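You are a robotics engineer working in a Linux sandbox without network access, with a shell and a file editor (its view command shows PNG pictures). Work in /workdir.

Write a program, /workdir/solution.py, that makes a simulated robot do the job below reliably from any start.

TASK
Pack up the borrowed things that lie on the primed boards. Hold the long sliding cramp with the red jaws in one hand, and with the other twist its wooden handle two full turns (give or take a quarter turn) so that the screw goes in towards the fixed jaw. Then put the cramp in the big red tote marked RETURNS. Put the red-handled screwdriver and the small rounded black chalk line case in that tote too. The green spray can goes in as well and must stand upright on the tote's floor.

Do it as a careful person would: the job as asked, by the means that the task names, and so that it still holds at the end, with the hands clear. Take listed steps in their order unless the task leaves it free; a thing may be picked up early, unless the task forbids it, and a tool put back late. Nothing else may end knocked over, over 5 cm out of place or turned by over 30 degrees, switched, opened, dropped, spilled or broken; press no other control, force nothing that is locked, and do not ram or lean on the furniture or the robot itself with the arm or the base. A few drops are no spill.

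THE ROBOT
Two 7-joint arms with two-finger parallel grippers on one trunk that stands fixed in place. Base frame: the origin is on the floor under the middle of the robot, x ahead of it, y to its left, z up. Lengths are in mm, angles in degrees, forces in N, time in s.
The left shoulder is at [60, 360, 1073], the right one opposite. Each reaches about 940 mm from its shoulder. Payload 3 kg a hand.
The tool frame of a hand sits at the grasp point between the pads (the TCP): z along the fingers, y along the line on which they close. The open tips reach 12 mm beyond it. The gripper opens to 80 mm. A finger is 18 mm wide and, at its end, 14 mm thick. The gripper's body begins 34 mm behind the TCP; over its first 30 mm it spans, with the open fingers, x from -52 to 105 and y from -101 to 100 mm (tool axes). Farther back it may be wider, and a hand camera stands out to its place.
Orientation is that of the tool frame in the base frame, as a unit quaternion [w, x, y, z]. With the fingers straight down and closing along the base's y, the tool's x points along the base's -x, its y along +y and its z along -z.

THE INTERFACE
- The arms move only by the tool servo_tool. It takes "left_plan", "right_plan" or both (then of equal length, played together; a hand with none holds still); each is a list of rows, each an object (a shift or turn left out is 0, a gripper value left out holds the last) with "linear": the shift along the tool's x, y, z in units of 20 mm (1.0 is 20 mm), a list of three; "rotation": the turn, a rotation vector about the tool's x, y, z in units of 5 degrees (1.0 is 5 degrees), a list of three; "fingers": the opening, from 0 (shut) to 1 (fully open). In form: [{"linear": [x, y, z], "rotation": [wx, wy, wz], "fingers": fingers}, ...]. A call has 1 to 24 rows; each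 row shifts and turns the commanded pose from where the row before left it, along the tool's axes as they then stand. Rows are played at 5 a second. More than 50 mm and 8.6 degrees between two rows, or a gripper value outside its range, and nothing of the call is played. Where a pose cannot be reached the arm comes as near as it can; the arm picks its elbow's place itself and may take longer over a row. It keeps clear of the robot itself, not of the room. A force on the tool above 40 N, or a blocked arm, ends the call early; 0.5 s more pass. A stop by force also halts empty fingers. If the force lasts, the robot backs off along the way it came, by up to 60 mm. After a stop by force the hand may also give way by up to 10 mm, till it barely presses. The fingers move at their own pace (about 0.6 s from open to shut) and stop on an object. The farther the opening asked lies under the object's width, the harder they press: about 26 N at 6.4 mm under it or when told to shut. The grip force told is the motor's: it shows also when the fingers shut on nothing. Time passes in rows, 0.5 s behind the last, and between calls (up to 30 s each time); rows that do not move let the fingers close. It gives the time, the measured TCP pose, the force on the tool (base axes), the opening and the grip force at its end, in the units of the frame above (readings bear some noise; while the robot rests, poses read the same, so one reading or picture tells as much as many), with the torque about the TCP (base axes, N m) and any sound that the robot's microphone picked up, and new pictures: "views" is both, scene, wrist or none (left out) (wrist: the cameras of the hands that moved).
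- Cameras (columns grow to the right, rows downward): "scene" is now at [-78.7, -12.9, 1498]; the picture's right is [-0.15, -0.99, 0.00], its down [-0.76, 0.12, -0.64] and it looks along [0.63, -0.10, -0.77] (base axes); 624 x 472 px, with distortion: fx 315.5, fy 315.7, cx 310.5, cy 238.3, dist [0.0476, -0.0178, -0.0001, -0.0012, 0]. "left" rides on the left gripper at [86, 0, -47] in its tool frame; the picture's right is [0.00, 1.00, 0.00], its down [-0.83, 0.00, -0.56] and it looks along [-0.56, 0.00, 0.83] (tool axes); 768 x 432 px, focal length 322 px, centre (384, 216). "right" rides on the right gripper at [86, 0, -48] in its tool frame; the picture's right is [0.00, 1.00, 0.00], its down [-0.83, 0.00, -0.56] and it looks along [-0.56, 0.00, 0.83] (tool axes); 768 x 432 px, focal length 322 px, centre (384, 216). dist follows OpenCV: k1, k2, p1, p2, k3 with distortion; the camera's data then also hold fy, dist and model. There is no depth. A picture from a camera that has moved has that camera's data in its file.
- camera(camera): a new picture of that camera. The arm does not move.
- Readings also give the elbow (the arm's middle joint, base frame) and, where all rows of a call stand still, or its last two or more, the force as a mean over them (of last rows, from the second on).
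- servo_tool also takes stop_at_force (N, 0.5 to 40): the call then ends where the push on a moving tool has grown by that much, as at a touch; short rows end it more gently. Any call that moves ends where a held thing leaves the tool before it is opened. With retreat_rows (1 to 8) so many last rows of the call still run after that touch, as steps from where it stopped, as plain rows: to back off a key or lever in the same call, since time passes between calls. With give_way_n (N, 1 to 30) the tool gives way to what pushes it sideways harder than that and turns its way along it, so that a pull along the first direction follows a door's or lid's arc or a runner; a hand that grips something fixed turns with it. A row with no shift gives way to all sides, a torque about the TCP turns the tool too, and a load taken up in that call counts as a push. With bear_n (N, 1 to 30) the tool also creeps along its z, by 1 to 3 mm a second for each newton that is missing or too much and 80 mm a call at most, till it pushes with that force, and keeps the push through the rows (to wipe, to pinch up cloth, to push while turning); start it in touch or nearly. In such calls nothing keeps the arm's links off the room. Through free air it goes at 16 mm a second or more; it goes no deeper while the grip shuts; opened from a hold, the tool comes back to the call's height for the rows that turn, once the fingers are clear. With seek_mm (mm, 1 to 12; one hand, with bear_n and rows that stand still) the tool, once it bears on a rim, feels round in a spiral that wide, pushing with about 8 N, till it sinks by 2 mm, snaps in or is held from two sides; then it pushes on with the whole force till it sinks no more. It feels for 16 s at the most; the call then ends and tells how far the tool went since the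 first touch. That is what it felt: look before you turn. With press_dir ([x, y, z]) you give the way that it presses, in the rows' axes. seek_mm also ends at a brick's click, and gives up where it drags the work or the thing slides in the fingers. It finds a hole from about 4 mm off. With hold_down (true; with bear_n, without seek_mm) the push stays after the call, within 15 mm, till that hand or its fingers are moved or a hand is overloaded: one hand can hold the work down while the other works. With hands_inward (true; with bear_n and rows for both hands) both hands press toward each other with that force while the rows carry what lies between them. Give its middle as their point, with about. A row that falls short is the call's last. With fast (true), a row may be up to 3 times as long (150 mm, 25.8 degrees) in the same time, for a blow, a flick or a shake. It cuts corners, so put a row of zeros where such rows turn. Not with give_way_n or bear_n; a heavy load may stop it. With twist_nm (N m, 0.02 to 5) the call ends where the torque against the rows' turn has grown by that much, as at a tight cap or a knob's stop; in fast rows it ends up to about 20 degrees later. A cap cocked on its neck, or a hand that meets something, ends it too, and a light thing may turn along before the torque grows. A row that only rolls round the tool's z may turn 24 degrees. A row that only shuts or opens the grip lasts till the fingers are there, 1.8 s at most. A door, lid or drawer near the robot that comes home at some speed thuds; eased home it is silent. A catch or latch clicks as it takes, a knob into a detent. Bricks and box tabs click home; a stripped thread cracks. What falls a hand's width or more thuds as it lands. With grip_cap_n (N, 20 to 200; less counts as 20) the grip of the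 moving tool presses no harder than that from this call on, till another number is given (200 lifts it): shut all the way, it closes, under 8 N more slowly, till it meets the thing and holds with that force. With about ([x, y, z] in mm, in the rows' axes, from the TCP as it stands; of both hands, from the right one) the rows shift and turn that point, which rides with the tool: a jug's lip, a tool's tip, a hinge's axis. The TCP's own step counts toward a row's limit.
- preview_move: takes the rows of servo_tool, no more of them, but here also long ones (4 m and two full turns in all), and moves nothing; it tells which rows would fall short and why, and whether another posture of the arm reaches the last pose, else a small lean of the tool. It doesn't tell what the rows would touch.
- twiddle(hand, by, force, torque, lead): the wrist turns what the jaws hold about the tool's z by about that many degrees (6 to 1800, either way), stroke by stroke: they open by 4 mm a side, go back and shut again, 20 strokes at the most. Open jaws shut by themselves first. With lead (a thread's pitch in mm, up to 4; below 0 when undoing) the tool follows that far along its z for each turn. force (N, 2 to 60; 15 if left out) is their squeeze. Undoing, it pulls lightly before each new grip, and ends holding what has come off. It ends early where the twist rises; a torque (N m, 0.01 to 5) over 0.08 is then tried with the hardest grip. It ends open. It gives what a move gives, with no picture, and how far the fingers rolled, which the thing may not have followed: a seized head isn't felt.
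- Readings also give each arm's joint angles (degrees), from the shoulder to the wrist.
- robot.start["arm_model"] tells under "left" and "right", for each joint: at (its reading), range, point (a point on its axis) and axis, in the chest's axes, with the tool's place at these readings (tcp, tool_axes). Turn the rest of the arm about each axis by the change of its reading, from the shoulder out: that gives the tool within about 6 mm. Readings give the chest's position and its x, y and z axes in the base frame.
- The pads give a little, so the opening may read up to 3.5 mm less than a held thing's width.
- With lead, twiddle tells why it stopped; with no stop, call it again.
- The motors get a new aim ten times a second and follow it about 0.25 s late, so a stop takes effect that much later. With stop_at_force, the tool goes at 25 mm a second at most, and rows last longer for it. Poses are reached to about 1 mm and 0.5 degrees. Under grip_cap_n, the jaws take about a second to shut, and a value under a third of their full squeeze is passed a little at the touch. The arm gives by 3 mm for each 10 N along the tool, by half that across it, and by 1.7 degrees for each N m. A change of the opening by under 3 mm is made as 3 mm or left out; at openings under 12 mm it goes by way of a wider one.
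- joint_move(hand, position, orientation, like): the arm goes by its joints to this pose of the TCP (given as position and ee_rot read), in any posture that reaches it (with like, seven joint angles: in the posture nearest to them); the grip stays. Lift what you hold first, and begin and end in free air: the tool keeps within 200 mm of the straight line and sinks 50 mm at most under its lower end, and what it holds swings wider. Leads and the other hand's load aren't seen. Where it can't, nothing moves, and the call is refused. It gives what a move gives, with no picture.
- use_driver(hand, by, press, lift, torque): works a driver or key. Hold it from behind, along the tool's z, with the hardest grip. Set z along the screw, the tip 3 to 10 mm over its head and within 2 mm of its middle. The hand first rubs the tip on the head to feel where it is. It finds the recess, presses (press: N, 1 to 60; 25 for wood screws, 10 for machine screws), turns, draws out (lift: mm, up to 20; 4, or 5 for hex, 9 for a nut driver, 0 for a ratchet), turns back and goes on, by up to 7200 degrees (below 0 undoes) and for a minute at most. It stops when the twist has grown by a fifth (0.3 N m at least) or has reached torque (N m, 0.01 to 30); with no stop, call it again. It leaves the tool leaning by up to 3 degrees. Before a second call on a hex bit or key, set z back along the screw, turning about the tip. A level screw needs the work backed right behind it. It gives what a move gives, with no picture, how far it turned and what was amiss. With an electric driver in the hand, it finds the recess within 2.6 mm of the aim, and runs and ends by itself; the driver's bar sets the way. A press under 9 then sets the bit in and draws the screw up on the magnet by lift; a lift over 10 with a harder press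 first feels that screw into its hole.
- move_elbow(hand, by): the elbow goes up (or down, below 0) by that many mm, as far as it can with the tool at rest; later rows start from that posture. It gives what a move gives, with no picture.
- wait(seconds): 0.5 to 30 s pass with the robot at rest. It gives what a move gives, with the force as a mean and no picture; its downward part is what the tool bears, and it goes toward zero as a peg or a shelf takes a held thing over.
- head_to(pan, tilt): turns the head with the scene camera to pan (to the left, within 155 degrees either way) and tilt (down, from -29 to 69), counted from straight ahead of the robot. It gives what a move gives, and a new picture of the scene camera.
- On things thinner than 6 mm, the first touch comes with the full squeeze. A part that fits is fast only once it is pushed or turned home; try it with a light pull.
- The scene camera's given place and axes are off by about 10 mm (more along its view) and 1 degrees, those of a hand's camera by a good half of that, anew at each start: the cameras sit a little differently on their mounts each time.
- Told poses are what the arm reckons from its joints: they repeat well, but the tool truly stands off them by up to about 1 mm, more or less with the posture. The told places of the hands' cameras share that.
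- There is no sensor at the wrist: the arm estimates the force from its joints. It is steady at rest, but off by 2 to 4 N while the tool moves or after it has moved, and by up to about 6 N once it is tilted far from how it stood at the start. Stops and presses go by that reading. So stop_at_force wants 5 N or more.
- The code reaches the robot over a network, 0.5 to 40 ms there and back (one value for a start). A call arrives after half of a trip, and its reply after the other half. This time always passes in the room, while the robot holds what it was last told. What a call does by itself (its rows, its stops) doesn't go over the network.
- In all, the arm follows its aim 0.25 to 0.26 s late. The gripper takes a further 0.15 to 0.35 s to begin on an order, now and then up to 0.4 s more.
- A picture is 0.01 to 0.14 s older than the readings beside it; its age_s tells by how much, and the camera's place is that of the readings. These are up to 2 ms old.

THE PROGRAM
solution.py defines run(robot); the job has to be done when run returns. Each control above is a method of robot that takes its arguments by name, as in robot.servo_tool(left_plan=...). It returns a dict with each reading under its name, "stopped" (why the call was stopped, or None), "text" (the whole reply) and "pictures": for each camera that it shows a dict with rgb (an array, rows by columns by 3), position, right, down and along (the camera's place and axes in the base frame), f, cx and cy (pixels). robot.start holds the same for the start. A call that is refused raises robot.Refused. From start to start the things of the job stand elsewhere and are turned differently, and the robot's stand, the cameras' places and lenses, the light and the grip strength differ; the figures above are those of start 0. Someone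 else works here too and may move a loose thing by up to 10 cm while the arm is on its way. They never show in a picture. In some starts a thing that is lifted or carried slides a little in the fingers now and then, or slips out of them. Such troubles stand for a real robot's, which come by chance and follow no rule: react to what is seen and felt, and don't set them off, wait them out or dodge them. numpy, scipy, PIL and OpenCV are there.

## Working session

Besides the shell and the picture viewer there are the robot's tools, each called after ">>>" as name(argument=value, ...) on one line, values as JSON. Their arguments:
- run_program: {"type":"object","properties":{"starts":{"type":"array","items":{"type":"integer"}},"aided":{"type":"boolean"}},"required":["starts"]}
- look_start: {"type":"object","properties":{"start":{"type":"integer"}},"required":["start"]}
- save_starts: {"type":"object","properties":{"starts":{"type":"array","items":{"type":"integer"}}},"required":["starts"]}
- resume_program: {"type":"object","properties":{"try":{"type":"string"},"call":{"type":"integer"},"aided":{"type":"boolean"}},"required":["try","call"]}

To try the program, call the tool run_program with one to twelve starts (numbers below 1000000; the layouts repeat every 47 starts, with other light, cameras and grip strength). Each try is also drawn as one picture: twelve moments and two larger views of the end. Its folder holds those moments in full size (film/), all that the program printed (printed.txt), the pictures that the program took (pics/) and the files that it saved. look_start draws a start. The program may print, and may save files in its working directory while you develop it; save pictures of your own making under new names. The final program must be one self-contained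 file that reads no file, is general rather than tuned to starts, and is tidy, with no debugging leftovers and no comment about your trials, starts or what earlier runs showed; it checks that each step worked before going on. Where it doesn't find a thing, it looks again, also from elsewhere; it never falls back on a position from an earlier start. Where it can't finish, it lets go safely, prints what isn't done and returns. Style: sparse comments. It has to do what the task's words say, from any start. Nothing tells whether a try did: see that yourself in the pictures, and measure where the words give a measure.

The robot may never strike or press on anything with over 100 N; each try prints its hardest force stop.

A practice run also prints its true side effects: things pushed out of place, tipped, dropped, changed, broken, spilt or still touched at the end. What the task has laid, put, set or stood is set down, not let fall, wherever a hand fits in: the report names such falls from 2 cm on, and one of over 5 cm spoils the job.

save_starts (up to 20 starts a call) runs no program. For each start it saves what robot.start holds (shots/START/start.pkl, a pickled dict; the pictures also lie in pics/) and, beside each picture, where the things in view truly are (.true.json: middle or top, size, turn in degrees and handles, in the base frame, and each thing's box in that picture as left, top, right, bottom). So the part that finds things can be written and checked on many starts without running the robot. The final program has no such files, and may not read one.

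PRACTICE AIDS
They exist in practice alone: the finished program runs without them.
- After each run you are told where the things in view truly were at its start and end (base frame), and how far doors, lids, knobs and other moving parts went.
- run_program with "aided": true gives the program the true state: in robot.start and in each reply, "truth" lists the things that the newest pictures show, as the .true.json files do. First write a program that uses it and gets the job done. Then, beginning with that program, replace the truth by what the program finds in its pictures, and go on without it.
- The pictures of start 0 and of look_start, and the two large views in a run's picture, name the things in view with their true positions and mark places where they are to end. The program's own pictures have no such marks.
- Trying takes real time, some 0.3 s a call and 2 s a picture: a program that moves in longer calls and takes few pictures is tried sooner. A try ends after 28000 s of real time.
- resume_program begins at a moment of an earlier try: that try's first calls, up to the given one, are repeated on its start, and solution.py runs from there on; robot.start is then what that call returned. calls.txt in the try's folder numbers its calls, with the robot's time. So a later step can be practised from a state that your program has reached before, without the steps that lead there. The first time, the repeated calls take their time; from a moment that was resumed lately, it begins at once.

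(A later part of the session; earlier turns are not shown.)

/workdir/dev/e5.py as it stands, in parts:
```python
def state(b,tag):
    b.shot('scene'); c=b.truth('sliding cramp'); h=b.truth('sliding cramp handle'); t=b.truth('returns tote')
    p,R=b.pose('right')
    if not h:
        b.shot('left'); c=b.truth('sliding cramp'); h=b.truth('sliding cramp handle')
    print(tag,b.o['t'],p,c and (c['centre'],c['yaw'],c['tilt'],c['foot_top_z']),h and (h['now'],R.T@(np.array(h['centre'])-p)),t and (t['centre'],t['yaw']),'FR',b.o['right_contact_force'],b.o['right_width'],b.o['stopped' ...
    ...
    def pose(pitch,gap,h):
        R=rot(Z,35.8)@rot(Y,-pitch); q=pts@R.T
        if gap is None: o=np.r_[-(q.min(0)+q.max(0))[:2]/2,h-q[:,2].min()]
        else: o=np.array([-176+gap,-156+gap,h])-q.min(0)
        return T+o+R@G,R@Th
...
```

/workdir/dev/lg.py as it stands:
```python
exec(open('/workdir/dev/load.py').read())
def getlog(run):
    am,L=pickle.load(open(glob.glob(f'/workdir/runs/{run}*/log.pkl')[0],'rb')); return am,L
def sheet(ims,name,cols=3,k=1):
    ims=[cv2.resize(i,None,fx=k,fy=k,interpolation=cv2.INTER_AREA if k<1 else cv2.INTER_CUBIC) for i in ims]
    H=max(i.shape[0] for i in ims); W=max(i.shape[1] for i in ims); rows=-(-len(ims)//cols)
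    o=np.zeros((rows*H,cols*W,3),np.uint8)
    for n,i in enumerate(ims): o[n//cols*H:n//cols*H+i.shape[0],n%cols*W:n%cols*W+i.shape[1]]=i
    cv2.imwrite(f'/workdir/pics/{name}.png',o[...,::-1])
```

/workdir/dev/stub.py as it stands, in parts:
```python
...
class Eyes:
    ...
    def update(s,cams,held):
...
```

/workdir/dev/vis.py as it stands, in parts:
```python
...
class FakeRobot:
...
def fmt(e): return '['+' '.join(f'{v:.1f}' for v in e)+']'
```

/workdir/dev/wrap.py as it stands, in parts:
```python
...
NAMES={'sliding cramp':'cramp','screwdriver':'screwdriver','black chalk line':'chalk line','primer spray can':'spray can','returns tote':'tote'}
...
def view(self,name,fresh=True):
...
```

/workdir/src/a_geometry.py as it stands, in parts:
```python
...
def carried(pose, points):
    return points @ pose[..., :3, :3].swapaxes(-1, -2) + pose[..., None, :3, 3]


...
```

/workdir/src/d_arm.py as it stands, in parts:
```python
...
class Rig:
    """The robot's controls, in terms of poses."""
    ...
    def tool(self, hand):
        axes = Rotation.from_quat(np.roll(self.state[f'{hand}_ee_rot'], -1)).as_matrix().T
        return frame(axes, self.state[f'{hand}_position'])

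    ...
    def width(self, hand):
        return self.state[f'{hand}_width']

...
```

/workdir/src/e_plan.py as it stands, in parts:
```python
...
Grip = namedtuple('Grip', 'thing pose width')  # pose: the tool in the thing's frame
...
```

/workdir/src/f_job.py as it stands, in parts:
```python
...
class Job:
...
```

>>> run_program(starts=[47,48,53,57,63,70], aided=true)

```text
start 47: the program ran to its end; ended at 1020 s after 511 calls; force stops 3, the hardest at 40 N; side effects: none; picture: runs/017_start47/film.png
truly, at the start (base frame, mm): sliding cramp middle [401.0, 233.0, 823.0], turned 172.0 degrees; sliding cramp handle middle [275.0, 278.0, 823.0], turned to 0.0 degrees (shut 0.0, open 2880.0); returns tote middle [680.0, -210.0, 912.0], turned -90.0 degrees; screwdriver middle [665.0, 154.0, 825.0], turned 102.0 degrees; black chalk line middle [839.0, 47.0, 834.0], turned 171.0 degrees; primer spray can middle [786.0, 210.0, 902.0], turned -129.0 degrees; tote top [680.0, -210.0, 816.0], turned -90.0 degrees
truly, at the end (base frame, mm): sliding cramp middle [401.0, 233.0, 823.0], turned 172.0 degrees; sliding cramp handle middle [276.0, 279.0, 823.0], turned to 0.0 degrees (shut 0.0, open 2880.0); returns tote middle [683.0, -219.0, 912.0], turned -90.0 degrees; screwdriver middle [693.0, -198.0, 828.0], turned 120.0 degrees; black chalk line middle [629.0, -255.0, 838.0], turned 12.0 degrees; primer spray can middle [599.0, -193.0, 906.0], turned 168.0 degrees; tote top [683.0, -219.0, 816.0], turned -90.0 degrees
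truly, parts that move: sliding cramp handle turns from 0 (shut) to 2880 (open) degrees: 0 at the start, 0 to 0 on the way, 0 at the end; sliding cramp pad slides from 0 (shut) to 16 (open) mm: 0 at the start, 0 to 0 on the way, 0 at the end; sliding cramp jaw slides from 0 (shut) to 205 (open) mm: 0 at the start, 0 to 0.1 on the way, 0.1 at the end
0 0]t23 [1 -0 -0] [1 0 -0]
542 pick left cramp 1.7 [0.0 -0.0 -1.0]
   #68 cramp s0.5 m0.69 d[1 -0 -0 0 -0 0] e[-1 1 -1]
   touch [569 180 824]
569 pick right cramp 3.5 [0.2 -0.0 -1.0]
576 joint_move was refused: it found no way there; nothing moved
   #70 cramp s0.6 m0.67 d[-2 1 -0 0 0 0] e[1 -1 -1]t3
Setback: the fingers did not get hold of the cramp.
618 survey [1 0 0] [0 -0 -1] [1 1 0]t23 [1 0 -0] [1 0 -0]
618 pick right screwdriver 2.0 [-0.0 0.0 -1.0]
   #77 screw s1.0 m0.65 d[-1 -1 -0 0 0 0] e[2 -0 0]t23
648 put right 7.4 [719 -236 829]
   #79 screw s0.4 m0.65 d[-1 0 -2 0 -2 0] e[2 -1 2]t23
   touch [718 -237 834]
   #80 screw s1.0 m0.94 d[0 -0 -1 -0 0 -0] e[1 -1 1]t23
681 pick left chalk line 0.5 [0.5 -0.1 -0.9]
   #82 chalk s1.0 m1.00 d[-1 1 -0 -0 -0 -0] e[-1 1 -0]
693 servo_tool stopped in row 4 (left hand): the arm was blocked; the commanded pose is now the measured one
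Setback: the fingers did not get hold of the chalk line.
734 survey [1 1 0] [1 -0 -1] [1 0 -0] [1 0 -0]
734 pick left chalk line 0.9 [0.3 -0.0 -1.0]
   #89 chalk s1.0 m0.98 d[-2 0 0 -0 0 -0] e[-1 1 -0]
763 put left 4.9 [656 121 834]
   #91 tote UNSEEN s0.0 m0.00 d[-0 0 0 0 0 0] e[-0 6 0]
   #91 chalk s0.5 m0.93 d[0 0 2 -1 -0 0] e[0 1 -0]
   touch [656 120 846]
778 servo_tool stopped in row 4 (left hand): the held thing left the tool; the commanded pose is now the measured o
Setback: the chalk line met something on its way down.
795 survey [1 -0 0] [0 0 -1] [1 -0 -0]
808 put left 4.0 [660 124 830]
Setback: the chalk line slipped out of the fingers.
847 survey [1 0 -0] [1 -0 -1] [1 -1 -0] [1 -0 -0]
847 pick right chalk line 1.7 [-0.0 0.3 -1.0]
   #105 chalk s1.0 m1.00 d[0 -0 0 0 -0 -0] e[1 -0 0]
874 servo_tool stopped in row 5 (right hand): the held thing left the tool; the commanded pose is now the measured 
Setback: the chalk line slipped out of the fingers.
901 survey [1 -0 0] [1 -0 -1] [1 -0 -0] [1 -0 -0]
901 pick right chalk line 1.7 [-0.0 0.3 -1.0]
   #112 chalk s1.0 m1.00 d[0 -0 0 0 -0 -0] e[1 0 0]
934 put right 7.1 [631 -256 838]
   #114 chalk s0.5 m0.91 d[-1 0 0 0 0 0] e[-0 0 -1]
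   touch [628 -255 838]
   #115 chalk s1.0 m0.86 d[1 -0 -1 0 0 0] e[-0 1 -0]
972 pick left spray can 1.9 [0.2 0.2 -0.9]
   #117 spray s1.0 m0.87 d[-2 1 0 0 0 -0] e[-1 0 0]
988 put left 6.8 [597 -191 977]
   #119 spray s0.5 m0.67 d[1 1 0 -0 -0 0] e[0 1 -0]
   touch [597 -191 976]
   #120 spray s1.0 m0.74 d[1 -0 1 -0 -0 -0] e[-1 1 1]
Not done: the cramp is not in the tote.
1020 end; real 2662 cpu 232

start 48: the program ran to its end; ended at 469 s after 226 calls; force stops 0; side effects: none; picture: runs/017_start48/film.png
truly, at the start (base frame, mm): sliding cramp middle [400.0, 121.0, 821.0], turned -90.0 degrees; sliding cramp handle middle [372.0, -10.0, 826.0], turned to 0.0 degrees (shut 0.0, open 2880.0); returns tote middle [680.0, -260.0, 912.0], turned -90.0 degrees; screwdriver middle [645.0, 48.0, 824.0], turned -175.0 degrees; black chalk line middle [806.0, 158.0, 834.0], turned 17.0 degrees; primer spray can middle [886.0, 6.0, 902.0], turned -161.0 degrees; tote top [680.0, -260.0, 816.0], turned -90.0 degrees
truly, at the end (base frame, mm): sliding cramp middle [662.0, -261.0, 870.0], turned -144.0 degrees; sliding cramp handle middle [546.0, -310.0, 896.0], turned to 704.1 degrees (shut 0.0, open 2880.0); returns tote middle [679.0, -261.0, 912.0], turned -90.0 degrees; screwdriver middle [727.0, -296.0, 862.0], turned 138.0 degrees; black chalk line middle [710.0, -176.0, 838.0], turned -71.0 degrees; primer spray can middle [559.0, -202.0, 906.0], turned 3.0 degrees; tote top [679.0, -261.0, 816.0], turned -90.0 degrees
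truly, parts that move: sliding cramp handle turns from 0 (shut) to 2880 (open) degrees: 0 at the start, 0 to 704.1 on the way, 704.1 at the end; sliding cramp pad slides from 0 (shut) to 16 (open) mm: 0 at the start, 0 to 3.9 on the way, 3.9 at the end; sliding cramp jaw slides from 0 (shut) to 205 (open) mm: -0 at the start, -0 to 1.4 on the way, 1.4 at the end
31 survey [-1 -1 1] [1 0 1]t2 [-1 -0 1]t23 [-0 -2 1] [-1 -1 1]
31 pick left cramp 1.4 [-0.0 0.0 -1.0]
   #9 cramp s0.5 m0.68 d[3 -1 -0 -0 0 -0] e[0 -2 0]t2
77 pick right cramp 3.5 [0.0 0.2 -1.0]
   #11 cramp s0.4 m0.68 d[-3 3 0 0 0 0] e[3 0 3]t3
105 twist
   #14 cramp s1.7 m0.46 d[1 -1 -5 -0 1 0] e[1 -0 -0]t43
   #17 cramp s1.7 m0.53 d[-3 1 -1 1 0 -0] e[-1 -2 -1]t41
   turned 720 704.1 grip [-33 30 1]
198 lay_cramp
   #19 cramp UNSEEN s0.2 m0.42 d[-0 -0 0 0 -0 -0] e[1 0 1]t30
   touch [706 -267 870]
   #20 cramp s0.5 m0.76 d[-2 -0 -3 0 -1 -0] e[1 1 2]t12
239 pick right screwdriver 1.7 [0.3 0.0 -1.0]
   #22 screw s0.9 m0.64 d[-1 -2 -0 -0 -0 0] e[-1 1 1]t23
262 put right 4.7 [764 -333 830]
   #24 screw s0.3 m0.86 d[1 -1 -1 -0 -1 0] e[1 0 1]t23
   touch [767 -333 850]
Setback: the screwdriver met something on its way down.
294 survey [1 1 0] [0 -2 0] [-0 -2 1]
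294 put right 3.0 [765 -332 832]
   #30 screw s0.3 m0.91 d[1 0 -2 0 -3 0] e[-3 3 -17]t28
   touch [767 -331 851]
   #31 screw s0.9 m0.93 d[0 0 1 -0 -1 0] e[-3 4 -19]t28
327 pick left chalk line 2.0 [-0.0 -0.0 -1.0]
   #33 chalk s1.0 m0.98 d[-1 -1 0 0 0 0] e[1 -1 0]
342 put left 7.2 [480 96 834]
   #35 tote UNSEEN s0.0 m0.00 d[-0 -0 0 -0 -0 0] e[1 1 0]
   #35 chalk s0.6 m0.98 d[-0 1 -0 0 -0 1] e[1 -1 0]
   touch [481 96 843]
   #36 chalk s1.0 m0.94 d[1 -0 -4 -0 -2 -1] e[-0 -1 4]
368 pick right chalk line 1.8 [-0.0 -0.0 -1.0]
   #38 chalk s1.0 m0.79 d[-1 -2 -1 -0 1 1] e[2 -0 3]
387 put right 6.6 [710 -176 838]
   #40 chalk s0.6 m0.94 d[3 -1 -3 -0 -1 1] e[-0 1 -0]t1
   touch [711 -178 843]
   #41 chalk s1.0 m0.83 d[0 -0 -1 -0 1 -0] e[1 2 -0]
414 pick right spray can 0.8 [0.7 -0.2 -0.6]
   #43 spray s1.0 m0.68 d[-1 3 0 -0 -0 0] e[0 1 1]
437 put right 6.2 [563 -203 984]
437 joint_move was refused: it found no way there; nothing moved
   #45 spray s0.5 m1.00 d[1 -0 0 0 1 -0] e[0 -1 2]t1
   touch [563 -205 985]
   #46 spray s1.0 m1.00 d[5 -1 2 -0 0 -1] e[-1 1 4]
469 end; real 1238 cpu 85

start 53: the program crashed; ended at 30 s after 18 calls; force stops 0; side effects: none; picture: runs/017_start53/film.png
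truly, at the start (base frame, mm): sliding cramp middle [353.0, 174.0, 823.0], turned 56.0 degrees; sliding cramp handle middle [449.0, 266.0, 823.0], turned to 0.0 degrees (shut 0.0, open 2880.0); returns tote middle [680.0, -210.0, 912.0], turned -90.0 degrees; screwdriver middle [561.0, 166.0, 825.0], turned -96.0 degrees; black chalk line middle [840.0, 136.0, 834.0], turned 164.0 degrees; primer spray can middle [702.0, 199.0, 902.0], turned 50.0 degrees; tote top [680.0, -210.0, 816.0], turned -90.0 degrees
truly, at the end (base frame, mm): sliding cramp middle [353.0, 174.0, 823.0], turned 56.0 degrees; sliding cramp handle middle [449.0, 266.0, 823.0], turned to 0.0 degrees (shut 0.0, open 2880.0); returns tote middle [680.0, -210.0, 912.0], turned -90.0 degrees; screwdriver middle [561.0, 166.0, 825.0], turned -96.0 degrees; black chalk line middle [840.0, 136.0, 834.0], turned 164.0 degrees; primer spray can middle [702.0, 199.0, 902.0], turned 50.0 degrees; tote top [680.0, -210.0, 816.0], turned -90.0 degrees
truly, parts that move: sliding cramp handle turns from 0 (shut) to 2880 (open) degrees: 0 at the start, 0 to 0 on the way, 0 at the end
30 end; real 114 cpu 27
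Traceback (most recent call last):
  File "solution.py", line 1427, in run
    try: J['job'].run()
         ~~~~~~~~~~~~^^
  File "solution.py", line 1353, in run
    self.pack(thing)
    ~~~~~~~~~^^^^^^^
  File "solution.py", line 1342, in pack
    self.survey()
    ~~~~~~~~~~~^^
  File "solution.py", line 1420, in g
    if n=='survey': print(now(),'survey',*[terr(t) for t in self.lying()])
                                           ~~~~^^^
  File "solution.py", line 1393, in terr
    return fmt(t.pose[:3,3]-x['centre'])+(f"t{x['tilt']}" if x['tilt'] else '') if x else ''
                            ~^^^^^^^^^^
KeyError: 'centre'

start 57: the program ran to its end; ended at 806 s after 434 calls; force stops 0; side effects: bag driver is still touched; picture: runs/017_start57/film.png
truly, at the start (base frame, mm): sliding cramp middle [400.0, 71.0, 821.0], turned -90.0 degrees; sliding cramp handle middle [372.0, -60.0, 826.0], turned to 0.0 degrees (shut 0.0, open 2880.0); returns tote middle [680.0, -310.0, 912.0], turned -90.0 degrees; screwdriver middle [760.0, 119.0, 824.0], turned -84.0 degrees; black chalk line middle [493.0, 8.0, 834.0], turned 77.0 degrees; primer spray can middle [670.0, 141.0, 902.0], turned -158.0 degrees; tote top [680.0, -310.0, 816.0], turned -90.0 degrees
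truly, at the end (base frame, mm): sliding cramp middle [670.0, -311.0, 870.0], turned -145.0 degrees; sliding cramp handle middle [554.0, -358.0, 896.0], turned to 726.6 degrees (shut 0.0, open 2880.0); returns tote middle [688.0, -311.0, 912.0], turned -91.0 degrees; screwdriver middle [482.0, -301.0, 1123.0], turned 4.0 degrees; black chalk line middle [493.0, 8.0, 834.0], turned 77.0 degrees; primer spray can middle [670.0, 141.0, 902.0], turned -158.0 degrees; tote top [688.0, -311.0, 816.0], turned -91.0 degrees; sliding cramp pad middle [621.0, -311.0, 879.0], slid to 4.0 (shut 0.0, open 16.0); sliding cramp jaw middle [623.0, -344.0, 882.0], slid to 1.3 (shut 0.0, open 205.0)
truly, parts that move: sliding cramp handle turns from 0 (shut) to 2880 (open) degrees: 0 at the start, 0 to 726.6 on the way, 726.6 at the end; sliding cramp jaw slides from 0 (shut) to 205 (open) mm: -0 at the start, -0 to 1.3 on the way, 1.3 at the end; sliding cramp pad slides from 0 (shut) to 16 (open) mm: 0 at the start, 0 to 4 on the way, 4 at the end
0 -0.3 -1.0]
   #22 screw s1.0 m0.81 d[-2 0 -0 0 -0 -0] e[-1 2 1]t23
   touch [752 196 826]
256 put left 4.8 [435 -306 830]
   #24 screw s0.6 m0.54 d[0 0 4 -0 -2 -0] e[-1 0 4]t22
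   touch [434 -306 923]
Setback: the screwdriver met something on its way down.
288 joint_move was refused: it found no way there; nothing moved
299 joint_move was refused: it found no way there; nothing moved
306 joint_move was refused: it found no way there; nothing moved
323 joint_move was refused: it found no way there; nothing moved
Setback: the tote is not to be seen.
366 joint_move was refused: it found no way there; nothing moved
376 joint_move was refused: it found no way there; nothing moved
384 joint_move was refused: it found no way there; nothing moved
399 joint_move was refused: it found no way there; nothing moved
Setback: the tote is not to be seen.
434 joint_move was refused: it found no way there; nothing moved
444 joint_move was refused: it found no way there; nothing moved
454 joint_move was refused: it found no way there; nothing moved
468 joint_move was refused: it found no way there; nothing moved
Setback: the tote is not to be seen.
508 joint_move was refused: it found no way there; nothing moved
518 joint_move was refused: it found no way there; nothing moved
525 joint_move was refused: it found no way there; nothing moved
542 joint_move was refused: it found no way there; nothing moved
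Setback: the tote is not to be seen.
580 joint_move was refused: it found no way there; nothing moved
591 joint_move was refused: it found no way there; nothing moved
598 joint_move was refused: it found no way there; nothing moved
614 joint_move was refused: it found no way there; nothing moved
Setback: the tote is not to be seen.
661 joint_move was refused: it found no way there; nothing moved
670 joint_move was refused: it found no way there; nothing moved
678 joint_move was refused: it found no way there; nothing moved
694 joint_move was refused: it found no way there; nothing moved
Setback: the tote is not to be seen.
733 joint_move was refused: it found no way there; nothing moved
744 joint_move was refused: it found no way there; nothing moved
752 joint_move was refused: it found no way there; nothing moved
767 joint_move was refused: it found no way there; nothing moved
Setback: the tote is not to be seen.
Not done: the screwdriver is not in the tote.
Not done: the chalk line is not in the tote.
Not done: the spray can is not in the tote.
806 end; real 2485 cpu 282

start 63: the program crashed; ended at 1046 s after 472 calls; force stops 0; side effects: sill can tipped; picture: runs/017_start63/film.png
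truly, at the start (base frame, mm): sliding cramp middle [379.0, 196.0, 823.0], turned 40.0 degrees; sliding cramp handle middle [496.0, 259.0, 823.0], turned to 0.0 degrees (shut 0.0, open 2880.0); returns tote middle [680.0, -210.0, 912.0], turned -90.0 degrees; screwdriver middle [717.0, 285.0, 825.0], turned 161.0 degrees; black chalk line middle [712.0, 163.0, 834.0], turned -119.0 degrees; primer spray can middle [847.0, 154.0, 902.0], turned 156.0 degrees; tote top [680.0, -210.0, 816.0], turned -90.0 degrees
truly, at the end (base frame, mm): sliding cramp middle [378.0, 195.0, 823.0], turned 39.0 degrees; sliding cramp handle middle [496.0, 254.0, 823.0], turned to 0.0 degrees (shut 0.0, open 2880.0); returns tote middle [680.0, -210.0, 912.0], turned -90.0 degrees; screwdriver middle [720.0, -257.0, 828.0], turned -159.0 degrees; black chalk line middle [630.0, -184.0, 838.0], turned 1.0 degrees; primer spray can middle [931.0, 31.0, 839.0], turned -150.0 degrees; tote top [680.0, -210.0, 816.0], turned -90.0 degrees
truly, parts that move: sliding cramp handle turns from 0 (shut) to 2880 (open) degrees: 0 at the start, 0 to 0 on the way, 0 at the end; sliding cramp pad slides from 0 (shut) to 16 (open) mm: 0 at the start, 0 to 0 on the way, 0 at the end; sliding cramp jaw slides from 0 (shut) to 205 (open) mm: 0 at the start, 0 to 1 on the way, 1 at the end
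.5 [765 -240 829]
   #88 screw s0.7 m0.60 d[5 0 5 -0 2 0] e[-6 -2 6]t23
   touch [771 -237 829]
   #89 screw s0.7 m0.81 d[-3 -0 0 0 -3 0] e[-3 -1 8]t23
804 pick right chalk line 1.9 [0.1 0.2 -1.0]
   #91 chalk s1.0 m1.00 d[0 1 0 0 0 -0] e[-1 0 0]
828 put right 7.4 [628 -184 839]
   #93 chalk s0.7 m0.97 d[2 1 -0 0 -0 -0] e[-1 -1 -1]
   touch [630 -184 839]
   #94 chalk s0.7 m1.00 d[0 -0 1 0 -0 0] e[-1 -1 0]
865 pick left spray can 1.6 [0.5 0.2 -0.8]
   #96 spray s1.0 m0.86 d[0 -0 0 -0 -0 -0] e[0 -0 0]
882 put left 6.3 [722 -178 982]
885 joint_move stopped (left hand): the held thing left the tool; the commanded pose is now the measured one
Setback: the spray can slipped out of the fingers.
1046 end; real 2860 cpu 309
Traceback (most recent call last):
  File "solution.py", line 1427, in run
    try: J['job'].run()
         ~~~~~~~~~~~~^^
  File "solution.py", line 1353, in run
    self.pack(thing)
    ~~~~~~~~~^^^^^^^
  File "solution.py", line 1342, in pack
    self.survey()
    ~~~~~~~~~~~^^
  File "solution.py", line 1419, in g
    r=f(self,*a)
  File "solution.py", line 1063, in survey
    eyes.locate(things, views)
    ~~~~~~~~~~~^^^^^^^^^^^^^^^
  File "solution.py", line 538, in locate
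    fit = self.search(thing, views)
  File "solution.py", line 526, in search
    fits = [self.fit(views, {thing: pose}, covariance) for pose in self.guesses(thing, views)
                                                                   ~~~~~~~~~~~~^^^^^^^^^^^^^^
  File "solution.py", line 514, in guesses
    merit += view.contrast(part, tries, boxes)
             ~~~~~~~~~~~~~^^^^^^^^^^^^^^^^^^^^
  File "solution.py", line 333, in contrast
    shade = sample(self.shades[part.colour], pixels).clip(0, 1.2 if len(part.ring) else 0.8)
            ~~~~~~^^^^^^^^^^^^^^^^^^^^^^^^^^^^^^^^^^
  File "solution.py", line 270, in sample
    return cv2.remap(image, pixels[..., 0], pixels[..., 1], cv2.INTER_LINEAR, borderMode=cv2.BORDER_REPLICATE)
           ~~~~~~~~~^^^^^^^^^^^^^^^^^^^^^^^^^^^^^^^^^^^^^^^^^^^^^^^^^^^^^^^^^^^^^^^^^^^^^^^^^^^^^^^^^^^^^^^^^^
cv2.error: OpenCV(4.12.0) /io/opencv/modules/imgproc/src/imgwarp.cpp:1713: error: (-215:Assertion failed) dst.cols < SHRT_MAX && dst.rows < SHRT_MAX && src.cols < SHRT_MAX && src.rows < SHRT_MAX in function 'remap'

start 70: the program crashed; ended at 401 s after 197 calls; force stops 0; side effects: niche tape is still touched; picture: runs/017_start70/film.png
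truly, at the start (base frame, mm): sliding cramp middle [571.0, 135.0, 823.0], turned -19.0 degrees; sliding cramp handle middle [685.0, 66.0, 823.0], turned to 0.0 degrees (shut 0.0, open 2880.0); returns tote middle [680.0, -210.0, 912.0], turned -90.0 degrees; screwdriver middle [607.0, 299.0, 825.0], turned -5.0 degrees; black chalk line middle [875.0, 127.0, 834.0], turned -124.0 degrees; primer spray can middle [839.0, 231.0, 902.0], turned -38.0 degrees; tote top [680.0, -210.0, 816.0], turned -90.0 degrees
truly, at the end (base frame, mm): sliding cramp middle [659.0, -214.0, 870.0], turned -144.0 degrees; returns tote middle [677.0, -213.0, 912.0], turned -90.0 degrees; screwdriver middle [665.0, -300.0, 828.0], turned -154.0 degrees; black chalk line middle [680.0, -125.0, 1074.0], turned -134.0 degrees; primer spray can middle [839.0, 231.0, 902.0], turned -38.0 degrees; tote top [677.0, -213.0, 816.0], turned -90.0 degrees; sliding cramp jaw middle [613.0, -247.0, 882.0], slid to 2.2 (shut 0.0, open 205.0); primed board middle [860.0, -200.0, 797.0], turned -90.0 degrees; primed board middle [835.0, 110.0, 768.0], turned -90.0 degrees; primed board middle [873.0, 170.0, 797.0], turned -90.0 degrees
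truly, parts that move: sliding cramp handle turns from 0 (shut) to 2880 (open) degrees: 0 at the start, 0 to 719.3 on the way, 719.3 at the end; sliding cramp jaw slides from 0 (shut) to 205 (open) mm: 0 at the start, 0 to 2.2 on the way, 2.2 at the end; sliding cramp pad slides from 0 (shut) to 16 (open) mm: 0 at the start, 0 to 4 on the way, 4 at the end
28 survey [1 -1 0] [0 -0 0] [1 0 -0] [1 -1 1] [1 -0 0]
28 pick left cramp 1.1 [0.2 -0.1 -1.0]
63 joint_move was refused: it found no way there; nothing moved
   #9 cramp s1.0 m0.62 d[1 -0 -0 0 0 -0] e[1 -1 -0]
   touch [416 221 826]
76 pick right cramp 3.9 [-0.2 0.1 -1.0]
   #11 cramp s0.4 m0.64 d[-4 1 0 0 -0 -0] e[-3 0 -1]t2
110 twist
   #14 cramp s1.7 m0.64 d[2 0 1 1 -1 0] e[1 -1 -0]t44
   #17 cramp s1.7 m0.56 d[-5 0 -2 1 0 -1] e[1 -5 -2]t41
   turned 720 719.3 grip [-33 29 -3]
199 lay_cramp
Setback: the screwdriver is no longer where it was.
229 survey [1 -0 1] [1 -0 0]t23 [1 -1 0] [1 -0 0]
229 lay_cramp
   #25 cramp UNSEEN s0.2 m0.40 d[-0 0 0 -0 -0 -0] e[3 2 -4]t30
   touch [705 -216 858]
   #26 cramp s0.5 m0.82 d[2 -1 1 0 -3 0] e[2 2 -3]t12
259 pick right screwdriver 1.6 [0.3 -0.0 -1.0]
   #28 screw s1.0 m0.83 d[-1 -0 0 -0 -0 -0] e[1 -0 0]t23
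279 put right 3.5 [735 -275 830]
   #30 screw UNSEEN s0.8 m0.33 d[-0 0 0 0 -0 0] e[-1 -1 11]t23
   touch [735 -277 970]
Setback: the screwdriver met something on its way down.
324 survey [0 -1 1] [1 -1 0] [1 -0 0]
324 put right 3.0 [731 -267 832]
   #40 screw UNSEEN s0.8 m0.37 d[-0 -0 0 0 0 0] e[-0 -1 12]t23
   touch [731 -267 838]
   #41 screw s0.9 m0.80 d[-3 -2 -0 -0 -0 -0] e[2 2 8]t23
355 pick left chalk line 0.7 [0.4 0.3 -0.9]
   #43 chalk s1.0 m1.00 d[-0 1 -0 -0 -0 -0] e[0 -1 0]
375 put left 4.4 [679 -128 839]
   #45 chalk UNSEEN s0.5 m0.38 d[0 0 -0 0 -0 0] e[1 2 1]t1
390 servo_tool stopped in row 14 (left hand): the arm was blocked (forearm on something outside); the commanded pos
Setback: the chalk line met something on its way down.
401 end; real 1198 cpu 86
Traceback (most recent call last):
  File "solution.py", line 1427, in run
    try: J['job'].run()
         ~~~~~~~~~~~~^^
  File "solution.py", line 1353, in run
    self.pack(thing)
    ~~~~~~~~~^^^^^^^
  File "solution.py", line 1342, in pack
    self.survey()
    ~~~~~~~~~~~^^
  File "solution.py", line 1420, in g
    if n=='survey': print(now(),'survey',*[terr(t) for t in self.lying()])
                                           ~~~~^^^
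  File "solution.py", line 1393, in terr
    return fmt(t.pose[:3,3]-x['centre'])+(f"t{x['tilt']}" if x['tilt'] else '') if x else ''
                            ~^^^^^^^^^^
KeyError: 'centre'
```

```bash
cd /workdir; head -24 runs/017_start47/printed.txt; echo; head -22 runs/017_start57/printed.txt; echo; head -48 runs/017_start63/printed.txt; ls runs/017_start47 runs/017_start47/film; head -30 runs/017_start47/calls.txt | cut -c1-150
```

```text
30 survey [1 -0 0] [-0 0 -1] [1 1 -0] [1 0 -0] [1 0 -0]
30 pick left cramp 1.7 [0.0 0.0 -1.0]
   #9 cramp s0.6 m0.66 d[2 -0 0 -0 -0 0] e[-2 1 -1]
69 servo_tool stopped in row 1 (left hand): the force on the tool passed its limit at 40 N (the readings are from 
Setback: the fingers did not get hold of the cramp.
101 survey [1 -0 0] [0 -0 -1] [1 -0 1]t23 [1 0 0] [1 0 -0]
101 pick left cramp 1.7 [0.0 -0.0 -1.0]
   #16 cramp s0.5 m0.66 d[1 -1 -0 -0 -0 0] e[-1 1 -1]
   touch [569 182 824]
126 pick right cramp 3.5 [0.2 -0.0 -1.0]
130 joint_move was refused: it found no way there; nothing moved
   #18 cramp s0.5 m0.62 d[-2 -1 0 0 0 -0] e[1 0 -2]t3
Setback: the fingers did not get hold of the cramp.
178 survey [1 0 0] [1 -0 -1] [1 -0 0]t23 [1 0 -0] [1 0 -0]
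178 pick left cramp 1.7 [0.0 -0.0 -1.0]
   #25 cramp s0.5 m0.68 d[2 -0 0 0 -0 0] e[-1 0 -1]
195 servo_tool stopped in row 1 (left hand): the force on the tool passed its limit at 40 N (the readings are from 
196 pick right cramp 3.5 [0.2 -0.0 -1.0]
203 joint_move was refused: it found no way there; nothing moved
   #27 cramp s0.5 m0.48 d[-2 2 -0 0 0 -0] e[-0 -2 8]
Setback: the fingers did not get hold of the cramp.
250 survey [1 0 0] [1 -0 -1] [1 -0 0]t23 [1 -0 0] [1 -0 -0]
250 pick left cramp 1.7 [0.0 -0.0 -1.0]
   #34 cramp s0.6 m0.70 d[1 -0 0 0 -0 0] e[-1 0 -1]

29 survey [1 -1 0] [-0 -1 -0]t2 [-1 -0 1]t23 [0 -1 0] [0 -1 0]
29 pick left cramp 1.4 [-0.0 -0.0 -1.0]
   #9 cramp s0.5 m0.71 d[-1 0 0 -0 0 0] e[-0 -0 -0]t2
74 pick right cramp 3.5 [-0.0 0.2 -1.0]
   #11 cramp s0.4 m0.81 d[0 2 0 0 0 0] e[2 -0 2]t3
102 twist
   #14 cramp s1.8 m0.55 d[-2 -1 -2 0 0 1] e[2 -1 2]t51
   #17 cramp s1.8 m0.49 d[-0 -2 -1 -0 -0 1] e[3 -1 3]t51
   turned 720 726.6 grip [-33 35 -2]
194 lay_cramp
   #19 cramp UNSEEN s0.3 m0.32 d[-0 0 -0 0 -0 -0] e[-1 3 -0]t29
   touch [709 -321 872]
   #20 cramp s0.6 m0.64 d[-2 3 -2 -0 -1 -1] e[3 -3 9]t12
239 pick left screwdriver 1.3 [0.0 -0.3 -1.0]
   #22 screw s1.0 m0.81 d[-2 0 -0 0 -0 -0] e[-1 2 1]t23
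   touch [752 196 826]
256 put left 4.8 [435 -306 830]
   #24 screw s0.6 m0.54 d[0 0 4 -0 -2 -0] e[-1 0 4]t22
   touch [434 -306 923]
Setback: the screwdriver met something on its way down.
288 joint_move was refused: it found no way there; nothing moved
299 joint_move was refused: it found no way there; nothing moved

27 survey [-0 -0 0] [-0 0 -1] [1 1 -1] [0 -0 0] [1 -1 0]
27 pick left cramp 1.8 [-0.4 -0.3 -0.9]
   #9 cramp s0.3 m0.98 d[1 -1 0 -0 -0 -0] e[1 0 -1]
   touch [507 342 827]
71 pick right cramp 3.7 [-0.3 -0.2 -0.9]
73 joint_move was refused: it found no way there; nothing moved
   #11 cramp s0.6 m0.69 d[-1 0 -0 0 0 -0] e[-0 -0 -2]t4
Setback: the fingers did not get hold of the cramp.
120 survey [-0 -0 0] [0 -0 -1] [-0 -0 0]t23 [0 -0 0] [0 -1 0]
120 pick left cramp 1.8 [-0.4 -0.3 -0.9]
   #18 cramp s0.3 m0.97 d[1 -0 0 -0 -0 0] e[1 0 -1]
   touch [506 343 828]
148 pick right cramp 3.7 [-0.3 -0.2 -0.9]
150 joint_move was refused: it found no way there; nothing moved
   #20 cramp s0.6 m0.72 d[-2 -0 -0 -0 0 0] e[-1 -1 -1]t4
Setback: the fingers did not get hold of the cramp.
198 survey [-0 -0 0] [-0 1 -1] [0 -0 0]t23 [0 -0 0] [0 -1 -0]
198 pick left cramp 1.8 [-0.4 -0.3 -0.9]
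   #27 cramp s0.3 m0.96 d[0 -1 0 -0 -0 -0] e[0 0 -1]
233 pick right cramp 3.7 [-0.3 -0.2 -0.9]
236 joint_move was refused: it found no way there; nothing moved
   #29 cramp s0.6 m0.67 d[-1 -1 -0 -0 0 -0] e[-1 -0 -1]t4
Setback: the fingers did not get hold of the cramp.
282 survey [0 -0 0] [-1 -0 -1] [-0 0 0]t23 [0 0 0] [0 -1 -0]
282 pick left cramp 1.8 [-0.4 -0.3 -0.9]
   #36 cramp s0.3 m0.97 d[1 -1 0 -0 -0 -0] e[0 -0 -1]
   touch [507 342 827]
319 pick right cramp 3.7 [-0.3 -0.2 -0.9]
322 joint_move was refused: it found no way there; nothing moved
   #38 cramp s0.6 m0.70 d[-1 0 -0 -0 0 -0] e[-1 0 -2]t4
Setback: the fingers did not get hold of the cramp.
368 survey [0 -0 -0] [-1 0 -1] [-0 0 0]t23 [0 -0 0] [0 -0 -0]
368 pick left cramp 1.8 [-0.4 -0.3 -0.9]
   #45 cramp s0.3 m0.95 d[1 -1 0 -0 -0 -0] e[0 0 -1]
   touch [508 340 827]
408 pick right cramp 3.7 [-0.3 -0.2 -0.9]
410 joint_move was refused: it found no way there; nothing moved
   #47 cramp s0.6 m0.68 d[-1 -0 -0 -0 0 -0] e[-0 -1 -0]t4
Setback: the fingers did not get hold of the cramp.
464 survey [-0 0 0] [-1 0 -1] [-0 0 0]t23 [-0 0 0] [0 -0 0]
464 pick left cramp 1.8 [-0.4 -0.3 -0.9]
   #54 cramp s0.3 m0.98 d[1 -1 0 -0 -0 -0] e[1 0 -1]
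   touch [508 339 827]
497 pick right cramp 3.7 [-0.3 -0.2 -0.9]
499 joint_move was refused: it found no way there; nothing moved
   #56 cramp s0.6 m0.67 d[-2 1 -0 -0 0 -0] e[-1 -1 -1]t4
Setback: the fingers did not get hold of the cramp.
545 survey [-1 -0 0] [-0 -0 -1] [-0 -0 0]t23 [-0 0 0] [0 -1 -0]
runs/017_start47:
calls.txt
film
film.png
log.pkl
pics
printed.txt
solution.py

runs/017_start47/film:
00_0s.png
01_84s.png
02_132s.png
03_243s.png
04_327s.png
05_482s.png
06_559s.png
07_691s.png
08_751s.png
09_864s.png
10_941s.png
11_1020s.png
1 3.5 s joint_move
2 5.4 s joint_move
3 7.2 s joint_move
4 7.2 s camera
5 9.7 s joint_move
6 12.1 s joint_move
7 12.1 s camera
8 13.8 s joint_move
9 16.1 s joint_move
10 18.0 s joint_move
11 20.3 s joint_move
12 20.3 s camera
13 23.7 s joint_move
14 25.9 s joint_move
15 25.9 s camera
16 28.1 s joint_move
17 30.1 s joint_move
18 30.1 s camera
19 59.8 s joint_move
20 61.8 s joint_move
21 61.8 s camera
22 61.9 s camera
23 65.9 s servo_tool
24 68.3 s servo_tool
25 69.4 s servo_tool
26 70.3 s servo_tool
27 71.5 s servo_tool
28 73.5 s joint_move
29 75.7 s joint_move
30 78.6 s joint_move
```

View /workdir/runs/017_start48/film.png

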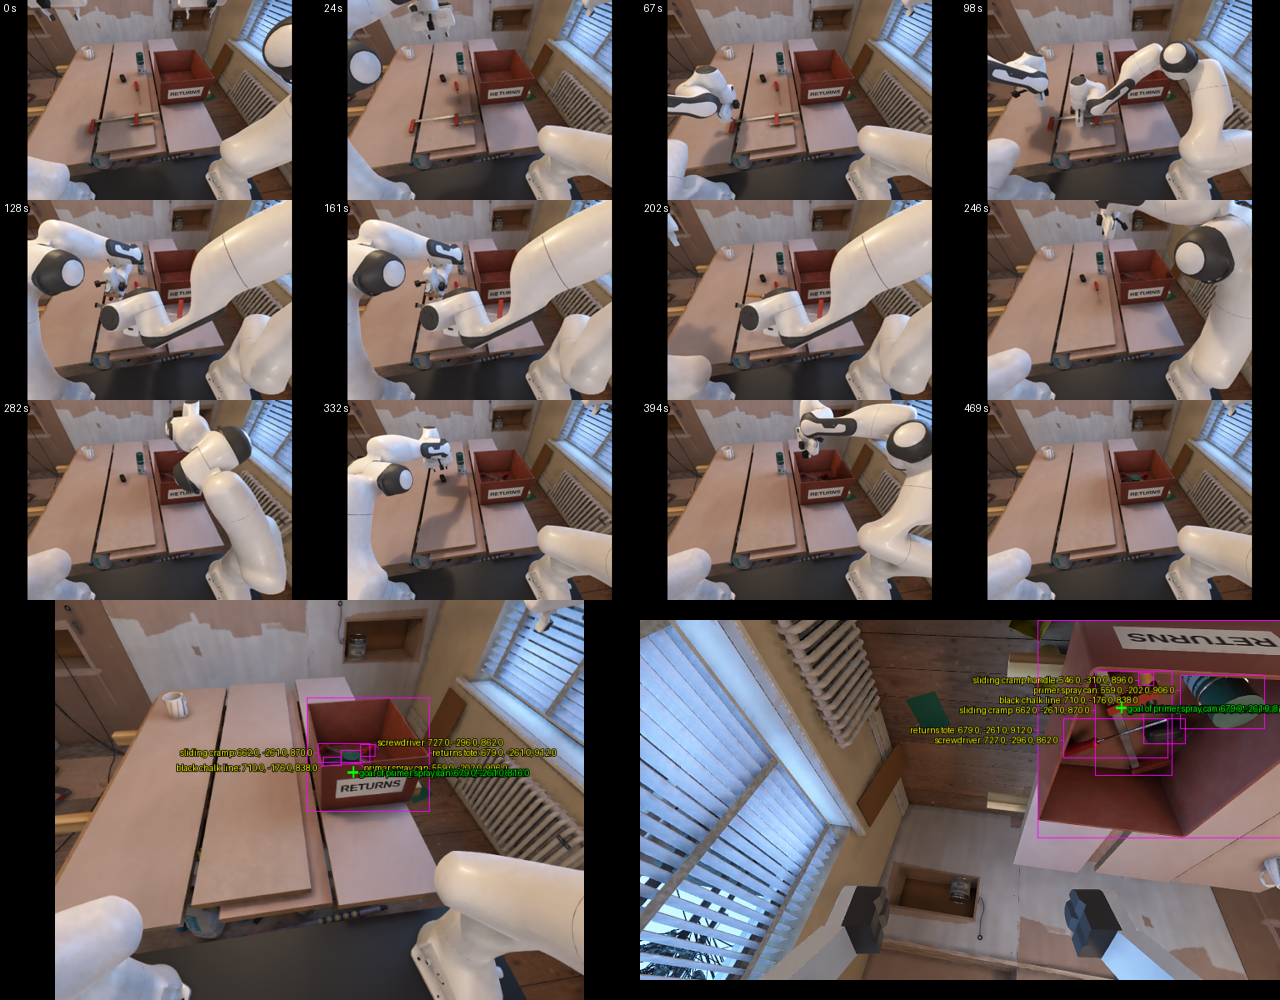

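```bash
cd /workdir; export OMP_NUM_THREADS=1 OPENBLAS_NUM_THREADS=1
cat >> dev/vis.py <<'E'

def log(run):
    am,L=pickle.load(open(glob.glob(f'/workdir/runs/{run}*/log.pkl')[0],'rb'))
    for l in L:
        p=l['state']['pictures'][l['cam']]
        if p['rgb'].ndim<3: p['rgb']=cv2.imdecode(p['rgb'],1)
        l['state']['arm_model']=am
    return L
def tr(l,name):
    T=l['state'].get('truth') or []; T=T['things'] if isinstance(T,dict) else T
    return next((t for t in T if NAMES.get(t['name'],t['name'])==name and 'centre' in t),None)
def restore(l):
    """A Job in the state of that log entry."""
    j=Job(FakeRobot(l['state'])); N={t.name:t for t in j.eyes.things}
    for n,t in N.items(): t.pose=l['poses'][n]
    for n,c in j.eyes.cameras.items(): c.pose,c.white=l['cams'][n]
    j.eyes.covariance=l['cov'].copy(); j.packed=[N[n] for n in l['packed']]
    W={'cramp':18,'screwdriver':25,'chalk line':40,'spray can':56}
    j.held={h:g and Grip(N[g[0]],g[1],W[g[0]]) for h,g in l['held'].items()}
    j.places=[t.pose[:2,3] for t in j.items if t.pose is not None and t not in j.packed]; j.in_doubt=False
    return j,N
def viewof(j,l):
    j.rig.state.update(l['state']); return j.eyes.view(l['cam'],False)
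def rgb(l): return l['state']['pictures'][l['cam']]['rgb']
E
cat > dev/h1.py <<'E'
exec(open('/workdir/dev/vis.py').read())
for run in sys.argv[1:]:
    L=log(run); print(run); last=None
    for i,l in enumerate(L):
        for h,g in l['held'].items():
            if g and tr(l,g[0]):
                rig=Rig(FakeRobot(l['state'])); t=tr(l,g[0]); tool=rig.tool(h)
                c=carried(inv(tool),np.array([t['centre']]))[0]; o=f"{h} {g[0]} true {fmt(c)} believed {fmt(inv(g[1])[:3,3])} tilt {t['tilt']} w {rig.width(h)} g {fmt(-tool[2,:3])}"
                if o!=last: print(' ',i,l['state']['t'],l['tag'],o)
                last=o
E
python dev/h1.py 017_start47 017_start48 017_start63 017_start70 | cut -c1-170 | awk '!/close_on left cramp/' | head -70
```

```text
017_start47
  78 655.1 put right screwdriver true [-55.1 0.2 4.2] believed [-55.0 -0.8 0.6] tilt 23 w 23.5 g [0.0 -0.0 1.0]
  90 769.5 put left chalk line true [2.4 -0.9 -4.3] believed [2.3 0.1 -2.5] tilt 0 w 40.0 g [-0.3 -0.0 1.0]
  92 782.7 survey left chalk line true [-23.8 -0.3 92.8] believed [3.0 -0.3 -4.0] tilt 0 w 0.0 g [-0.3 0.0 1.0]
  93 786.0 survey left chalk line true [-23.6 -0.1 93.0] believed [3.0 -0.3 -4.0] tilt 0 w 0.0 g [-0.3 0.0 1.0]
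  96 795.1 survey left chalk line true [-23.7 -0.2 92.9] believed [3.0 -0.3 -4.0] tilt 0 w 0.0 g [-0.3 0.0 1.0]
  113 941.3 put right chalk line true [-0.7 -0.4 -1.7] believed [-0.3 0.1 -0.7] tilt 0 w 40.0 g [-0.3 -0.0 1.0]
  118 994.2 put left spray can true [-23.3 0.9 65.9] believed [-24.5 0.3 65.7] tilt 0 w 53.5 g [-0.3 0.0 0.9]
017_start48
  12 119.7 measure_cramp right cramp true [35.8 30.1 -5.4] believed [34.8 30.0 -8.7] tilt 43 w 17.7 g [0.1 -0.7 0.7]
  13 122.8 measure_cramp right cramp true [35.9 30.1 -5.2] believed [34.8 30.0 -8.7] tilt 43 w 17.7 g [0.1 -0.7 0.7]
  15 194.7 measure_cramp right cramp true [36.7 30.3 -4.2] believed [36.1 30.8 -4.1] tilt 41 w 18.0 g [0.1 -0.7 0.7]
  16 197.8 measure_cramp right cramp true [35.8 30.7 -3.6] believed [36.1 30.8 -4.1] tilt 41 w 18.0 g [0.1 -0.7 0.7]
  18 213.8 lay_cramp right cramp true [33.7 30.3 -1.6] believed [33.4 30.2 -2.8] tilt 30 w 17.7 g [-0.4 -0.0 0.9]
  23 267.0 put right screwdriver true [-55.3 -0.6 -10.4] believed [-54.6 -0.2 -12.7] tilt 23 w 23.4 g [-0.3 0.0 1.0]
  24 267.0 put right screwdriver true [-56.7 -0.7 -10.8] believed [-54.6 -0.2 -12.7] tilt 23 w 23.4 g [-0.3 0.0 1.0]
  25 282.2 survey right screwdriver true [-48.7 0.2 -25.1] believed [-56.1 -1.1 -11.7] tilt 28 w 23.7 g [-0.3 0.0 1.0]
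  26 285.8 survey right screwdriver true [-48.7 -0.1 -25.4] believed [-56.1 -1.1 -11.7] tilt 28 w 23.7 g [-0.3 0.0 1.0]
  27 290.2 survey right screwdriver true [-48.9 0.1 -24.9] believed [-56.1 -1.1 -11.7] tilt 28 w 23.7 g [-0.3 0.0 1.0]
  28 294.3 survey right screwdriver true [-48.8 0.1 -25.0] believed [-56.1 -1.1 -11.7] tilt 28 w 23.7 g [-0.3 0.0 1.0]
  29 299.0 put right screwdriver true [-48.7 -0.8 -25.3] believed [-56.1 -1.1 -11.7] tilt 28 w 23.7 g [-0.3 0.0 1.0]
  34 346.6 put left chalk line true [1.2 -0.3 1.3] believed [-0.0 0.8 0.5] tilt 0 w 39.9 g [-0.0 -0.0 1.0]
  39 394.3 put right chalk line true [-1.9 -0.3 3.4] believed [-0.5 0.3 0.4] tilt 1 w 39.9 g [-0.0 0.0 1.0]
  44 446.9 put right spray can true [-59.6 0.7 51.2] believed [-59.7 -0.3 49.2] tilt 1 w 53.1 g [-0.8 -0.0 0.6]
017_start63
  82 739.1 put left screwdriver true [76.3 0.7 7.3] believed [75.1 -0.1 0.6] tilt 23 w 23.6 g [0.0 0.0 1.0]
  87 785.1 put right screwdriver true [53.3 0.1 0.8] believed [55.6 -0.4 -0.6] tilt 23 w 23.6 g [0.0 0.0 1.0]
  88 785.1 put right screwdriver true [53.7 -0.8 0.8] believed [55.6 -0.4 -0.6] tilt 23 w 23.6 g [0.0 0.0 1.0]
  92 836.1 put right chalk line true [-0.1 0.0 -0.1] believed [0.7 0.3 0.5] tilt 0 w 40.0 g [0.3 0.0 1.0]
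017_start70
  12 118.8 measure_cramp right cramp true [38.1 29.2 -9.6] believed [34.9 30.0 -7.7] tilt 44 w 17.8 g [0.1 -0.7 0.7]
  13 121.8 measure_cramp right cramp true [38.4 29.2 -9.6] believed [34.9 30.0 -7.7] tilt 44 w 17.8 g [0.1 -0.7 0.7]
  15 195.7 measure_cramp right cramp true [37.9 29.6 -8.4] believed [37.0 29.7 -8.7] tilt 41 w 17.8 g [0.1 -0.7 0.7]
  16 198.7 measure_cramp right cramp true [37.6 29.7 -8.1] believed [37.0 29.7 -8.7] tilt 41 w 17.8 g [0.1 -0.7 0.7]
  17 198.7 measure_cramp right cramp true [37.5 30.4 -7.4] believed [37.0 29.7 -8.7] tilt 41 w 17.8 g [0.1 -0.7 0.7]
  18 214.3 lay_cramp right cramp true [37.9 30.3 -7.7] believed [32.7 29.4 -5.6] tilt 30 w 17.8 g [-0.4 -0.0 0.9]
  19 214.3 lay_cramp right cramp true [38.5 29.5 -7.5] believed [32.7 29.4 -5.6] tilt 30 w 17.8 g [-0.4 -0.0 0.9]
  21 220.1 survey right cramp true [38.0 30.0 -8.4] believed [32.7 29.4 -5.6] tilt 30 w 17.8 g [-0.4 -0.0 0.9]
  22 225.5 survey right cramp true [37.7 30.1 -7.4] believed [32.7 29.4 -5.6] tilt 30 w 17.8 g [-0.4 -0.0 0.9]
  23 229.3 survey right cramp true [37.6 30.3 -8.2] believed [32.7 29.4 -5.6] tilt 30 w 17.8 g [-0.4 -0.0 0.9]
  24 229.3 lay_cramp right cramp true [38.2 29.5 -8.0] believed [32.7 29.4 -5.6] tilt 30 w 17.8 g [-0.4 -0.0 0.9]
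  29 290.2 put right screwdriver true [-68.0 0.4 32.0] believed [-71.9 0.7 21.5] tilt 23 w 23.6 g [0.3 0.0 1.0]
  31 297.8 survey right screwdriver true [-68.3 0.1 32.0] believed [-71.9 0.7 21.5] tilt 23 w 23.6 g [0.3 0.0 1.0]
  32 301.6 survey right screwdriver true [-68.2 0.1 31.7] believed [-71.9 0.7 21.5] tilt 23 w 23.6 g [0.3 0.0 1.0]
  33 305.3 survey right screwdriver true [-68.1 -0.3 31.6] believed [-71.9 0.7 21.5] tilt 23 w 23.6 g [0.3 0.0 1.0]
  34 309.0 survey right screwdriver true [-68.1 -0.1 31.2] believed [-71.9 0.7 21.5] tilt 23 w 23.6 g [0.3 0.0 1.0]
  36 314.9 survey right screwdriver true [-68.4 0.0 31.8] believed [-71.9 0.7 21.5] tilt 23 w 23.6 g [0.3 0.0 1.0]
  37 319.3 survey right screwdriver true [-68.1 -0.3 31.6] believed [-71.9 0.7 21.5] tilt 23 w 23.6 g [0.3 0.0 1.0]
  38 323.7 survey right screwdriver true [-68.3 -0.1 31.4] believed [-71.9 0.7 21.5] tilt 23 w 23.6 g [0.3 0.0 1.0]
  39 330.6 put right screwdriver true [-68.4 0.2 32.5] believed [-71.9 0.7 21.5] tilt 23 w 23.6 g [0.3 0.0 1.0]
  44 380.8 put left chalk line true [-0.8 0.3 -0.0] believed [-0.3 -0.4 0.4] tilt 1 w 40.1 g [-0.5 -0.0 0.9]
  45 380.8 put left chalk line true [-2.5 0.3 0.2] believed [-0.3 -0.4 0.4] tilt 1 w 40.1 g [-0.5 -0.0 0.9]
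  46 400.8 survey left chalk line true [-0.1 -0.4 0.3] believed [-0.3 -0.4 0.4] tilt 0 w 40.0 g [-0.5 -0.0 0.9]
```

```bash
cd /workdir; sed -n '/^ *[0-9]* 7[5-9][0-9]\./p;/^ *[0-9]* 8[01][0-9]\./p' runs/017_start47/calls.txt | tr '\n' ';'; echo; sed -n '/^ *[0-9]* 8[6-9][0-9]\./p' runs/017_start63/calls.txt | tr '\n' ';'; ls runs/017_start63/film runs/017_start47/pics | head -30
```

```text
374 750.9 s joint_move;375 750.9 s camera;376 751.0 s camera;377 754.7 s servo_tool;378 758.0 s servo_tool;379 759.6 s servo_tool;380 761.1 s servo_tool;381 762.6 s servo_tool;382 766.1 s joint_move;383 767.8 s joint_move;384 769.5 s joint_move;385 769.5 s camera;386 769.6 s camera;387 774.7 s servo_tool;388 775.9 s servo_tool;389 776.6 s servo_tool;390 777.8 s servo_tool;391 780.6 s joint_move;392 782.7 s joint_move;393 782.7 s camera;394 786.0 s joint_move;395 786.0 s camera;396 786.1 s camera;397 786.1 s camera;398 791.3 s joint_move;399 792.9 s joint_move;400 795.1 s joint_move;401 795.1 s camera;402 795.2 s camera;403 795.3 s camera;404 804.8 s joint_move;405 806.5 s joint_move;406 808.1 s joint_move;407 811.5 s joint_move;408 813.4 s servo_tool;409 814.9 s joint_move;410 816.5 s joint_move;411 819.5 s joint_move;
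386 862.6 s joint_move;387 864.9 s joint_move;388 866.8 s joint_move;389 868.7 s joint_move;390 870.3 s servo_tool;391 870.4 s camera;392 870.5 s camera;393 874.2 s servo_tool;394 876.6 s servo_tool;395 878.2 s servo_tool;396 879.7 s servo_tool;397 881.5 s servo_tool;398 885.2 s joint_move;399 886.5 s servo_tool;400 887.2 s servo_tool;401 888.9 s joint_move;402 890.7 s joint_move;403 893.1 s joint_move;404 896.0 s joint_move;405 897.9 s servo_tool;406 897.9 s camera;runs/017_start47/pics:
000_left.json
000_left.png
000_right.json
000_right.png
000_scene.json
000_scene.png
005_right.json
005_right.png
009_right.json
009_right.png
015_left.json
015_left.png
019_left.json
019_left.png
023_scene.json
023_scene.png
027_left.json
027_left.png
028_scene.json
028_scene.png
041_right.json
041_right.png
044_right.json
044_right.png
051_left.json
051_left.png
054_left.json
054_left.png
057_scene.json
```

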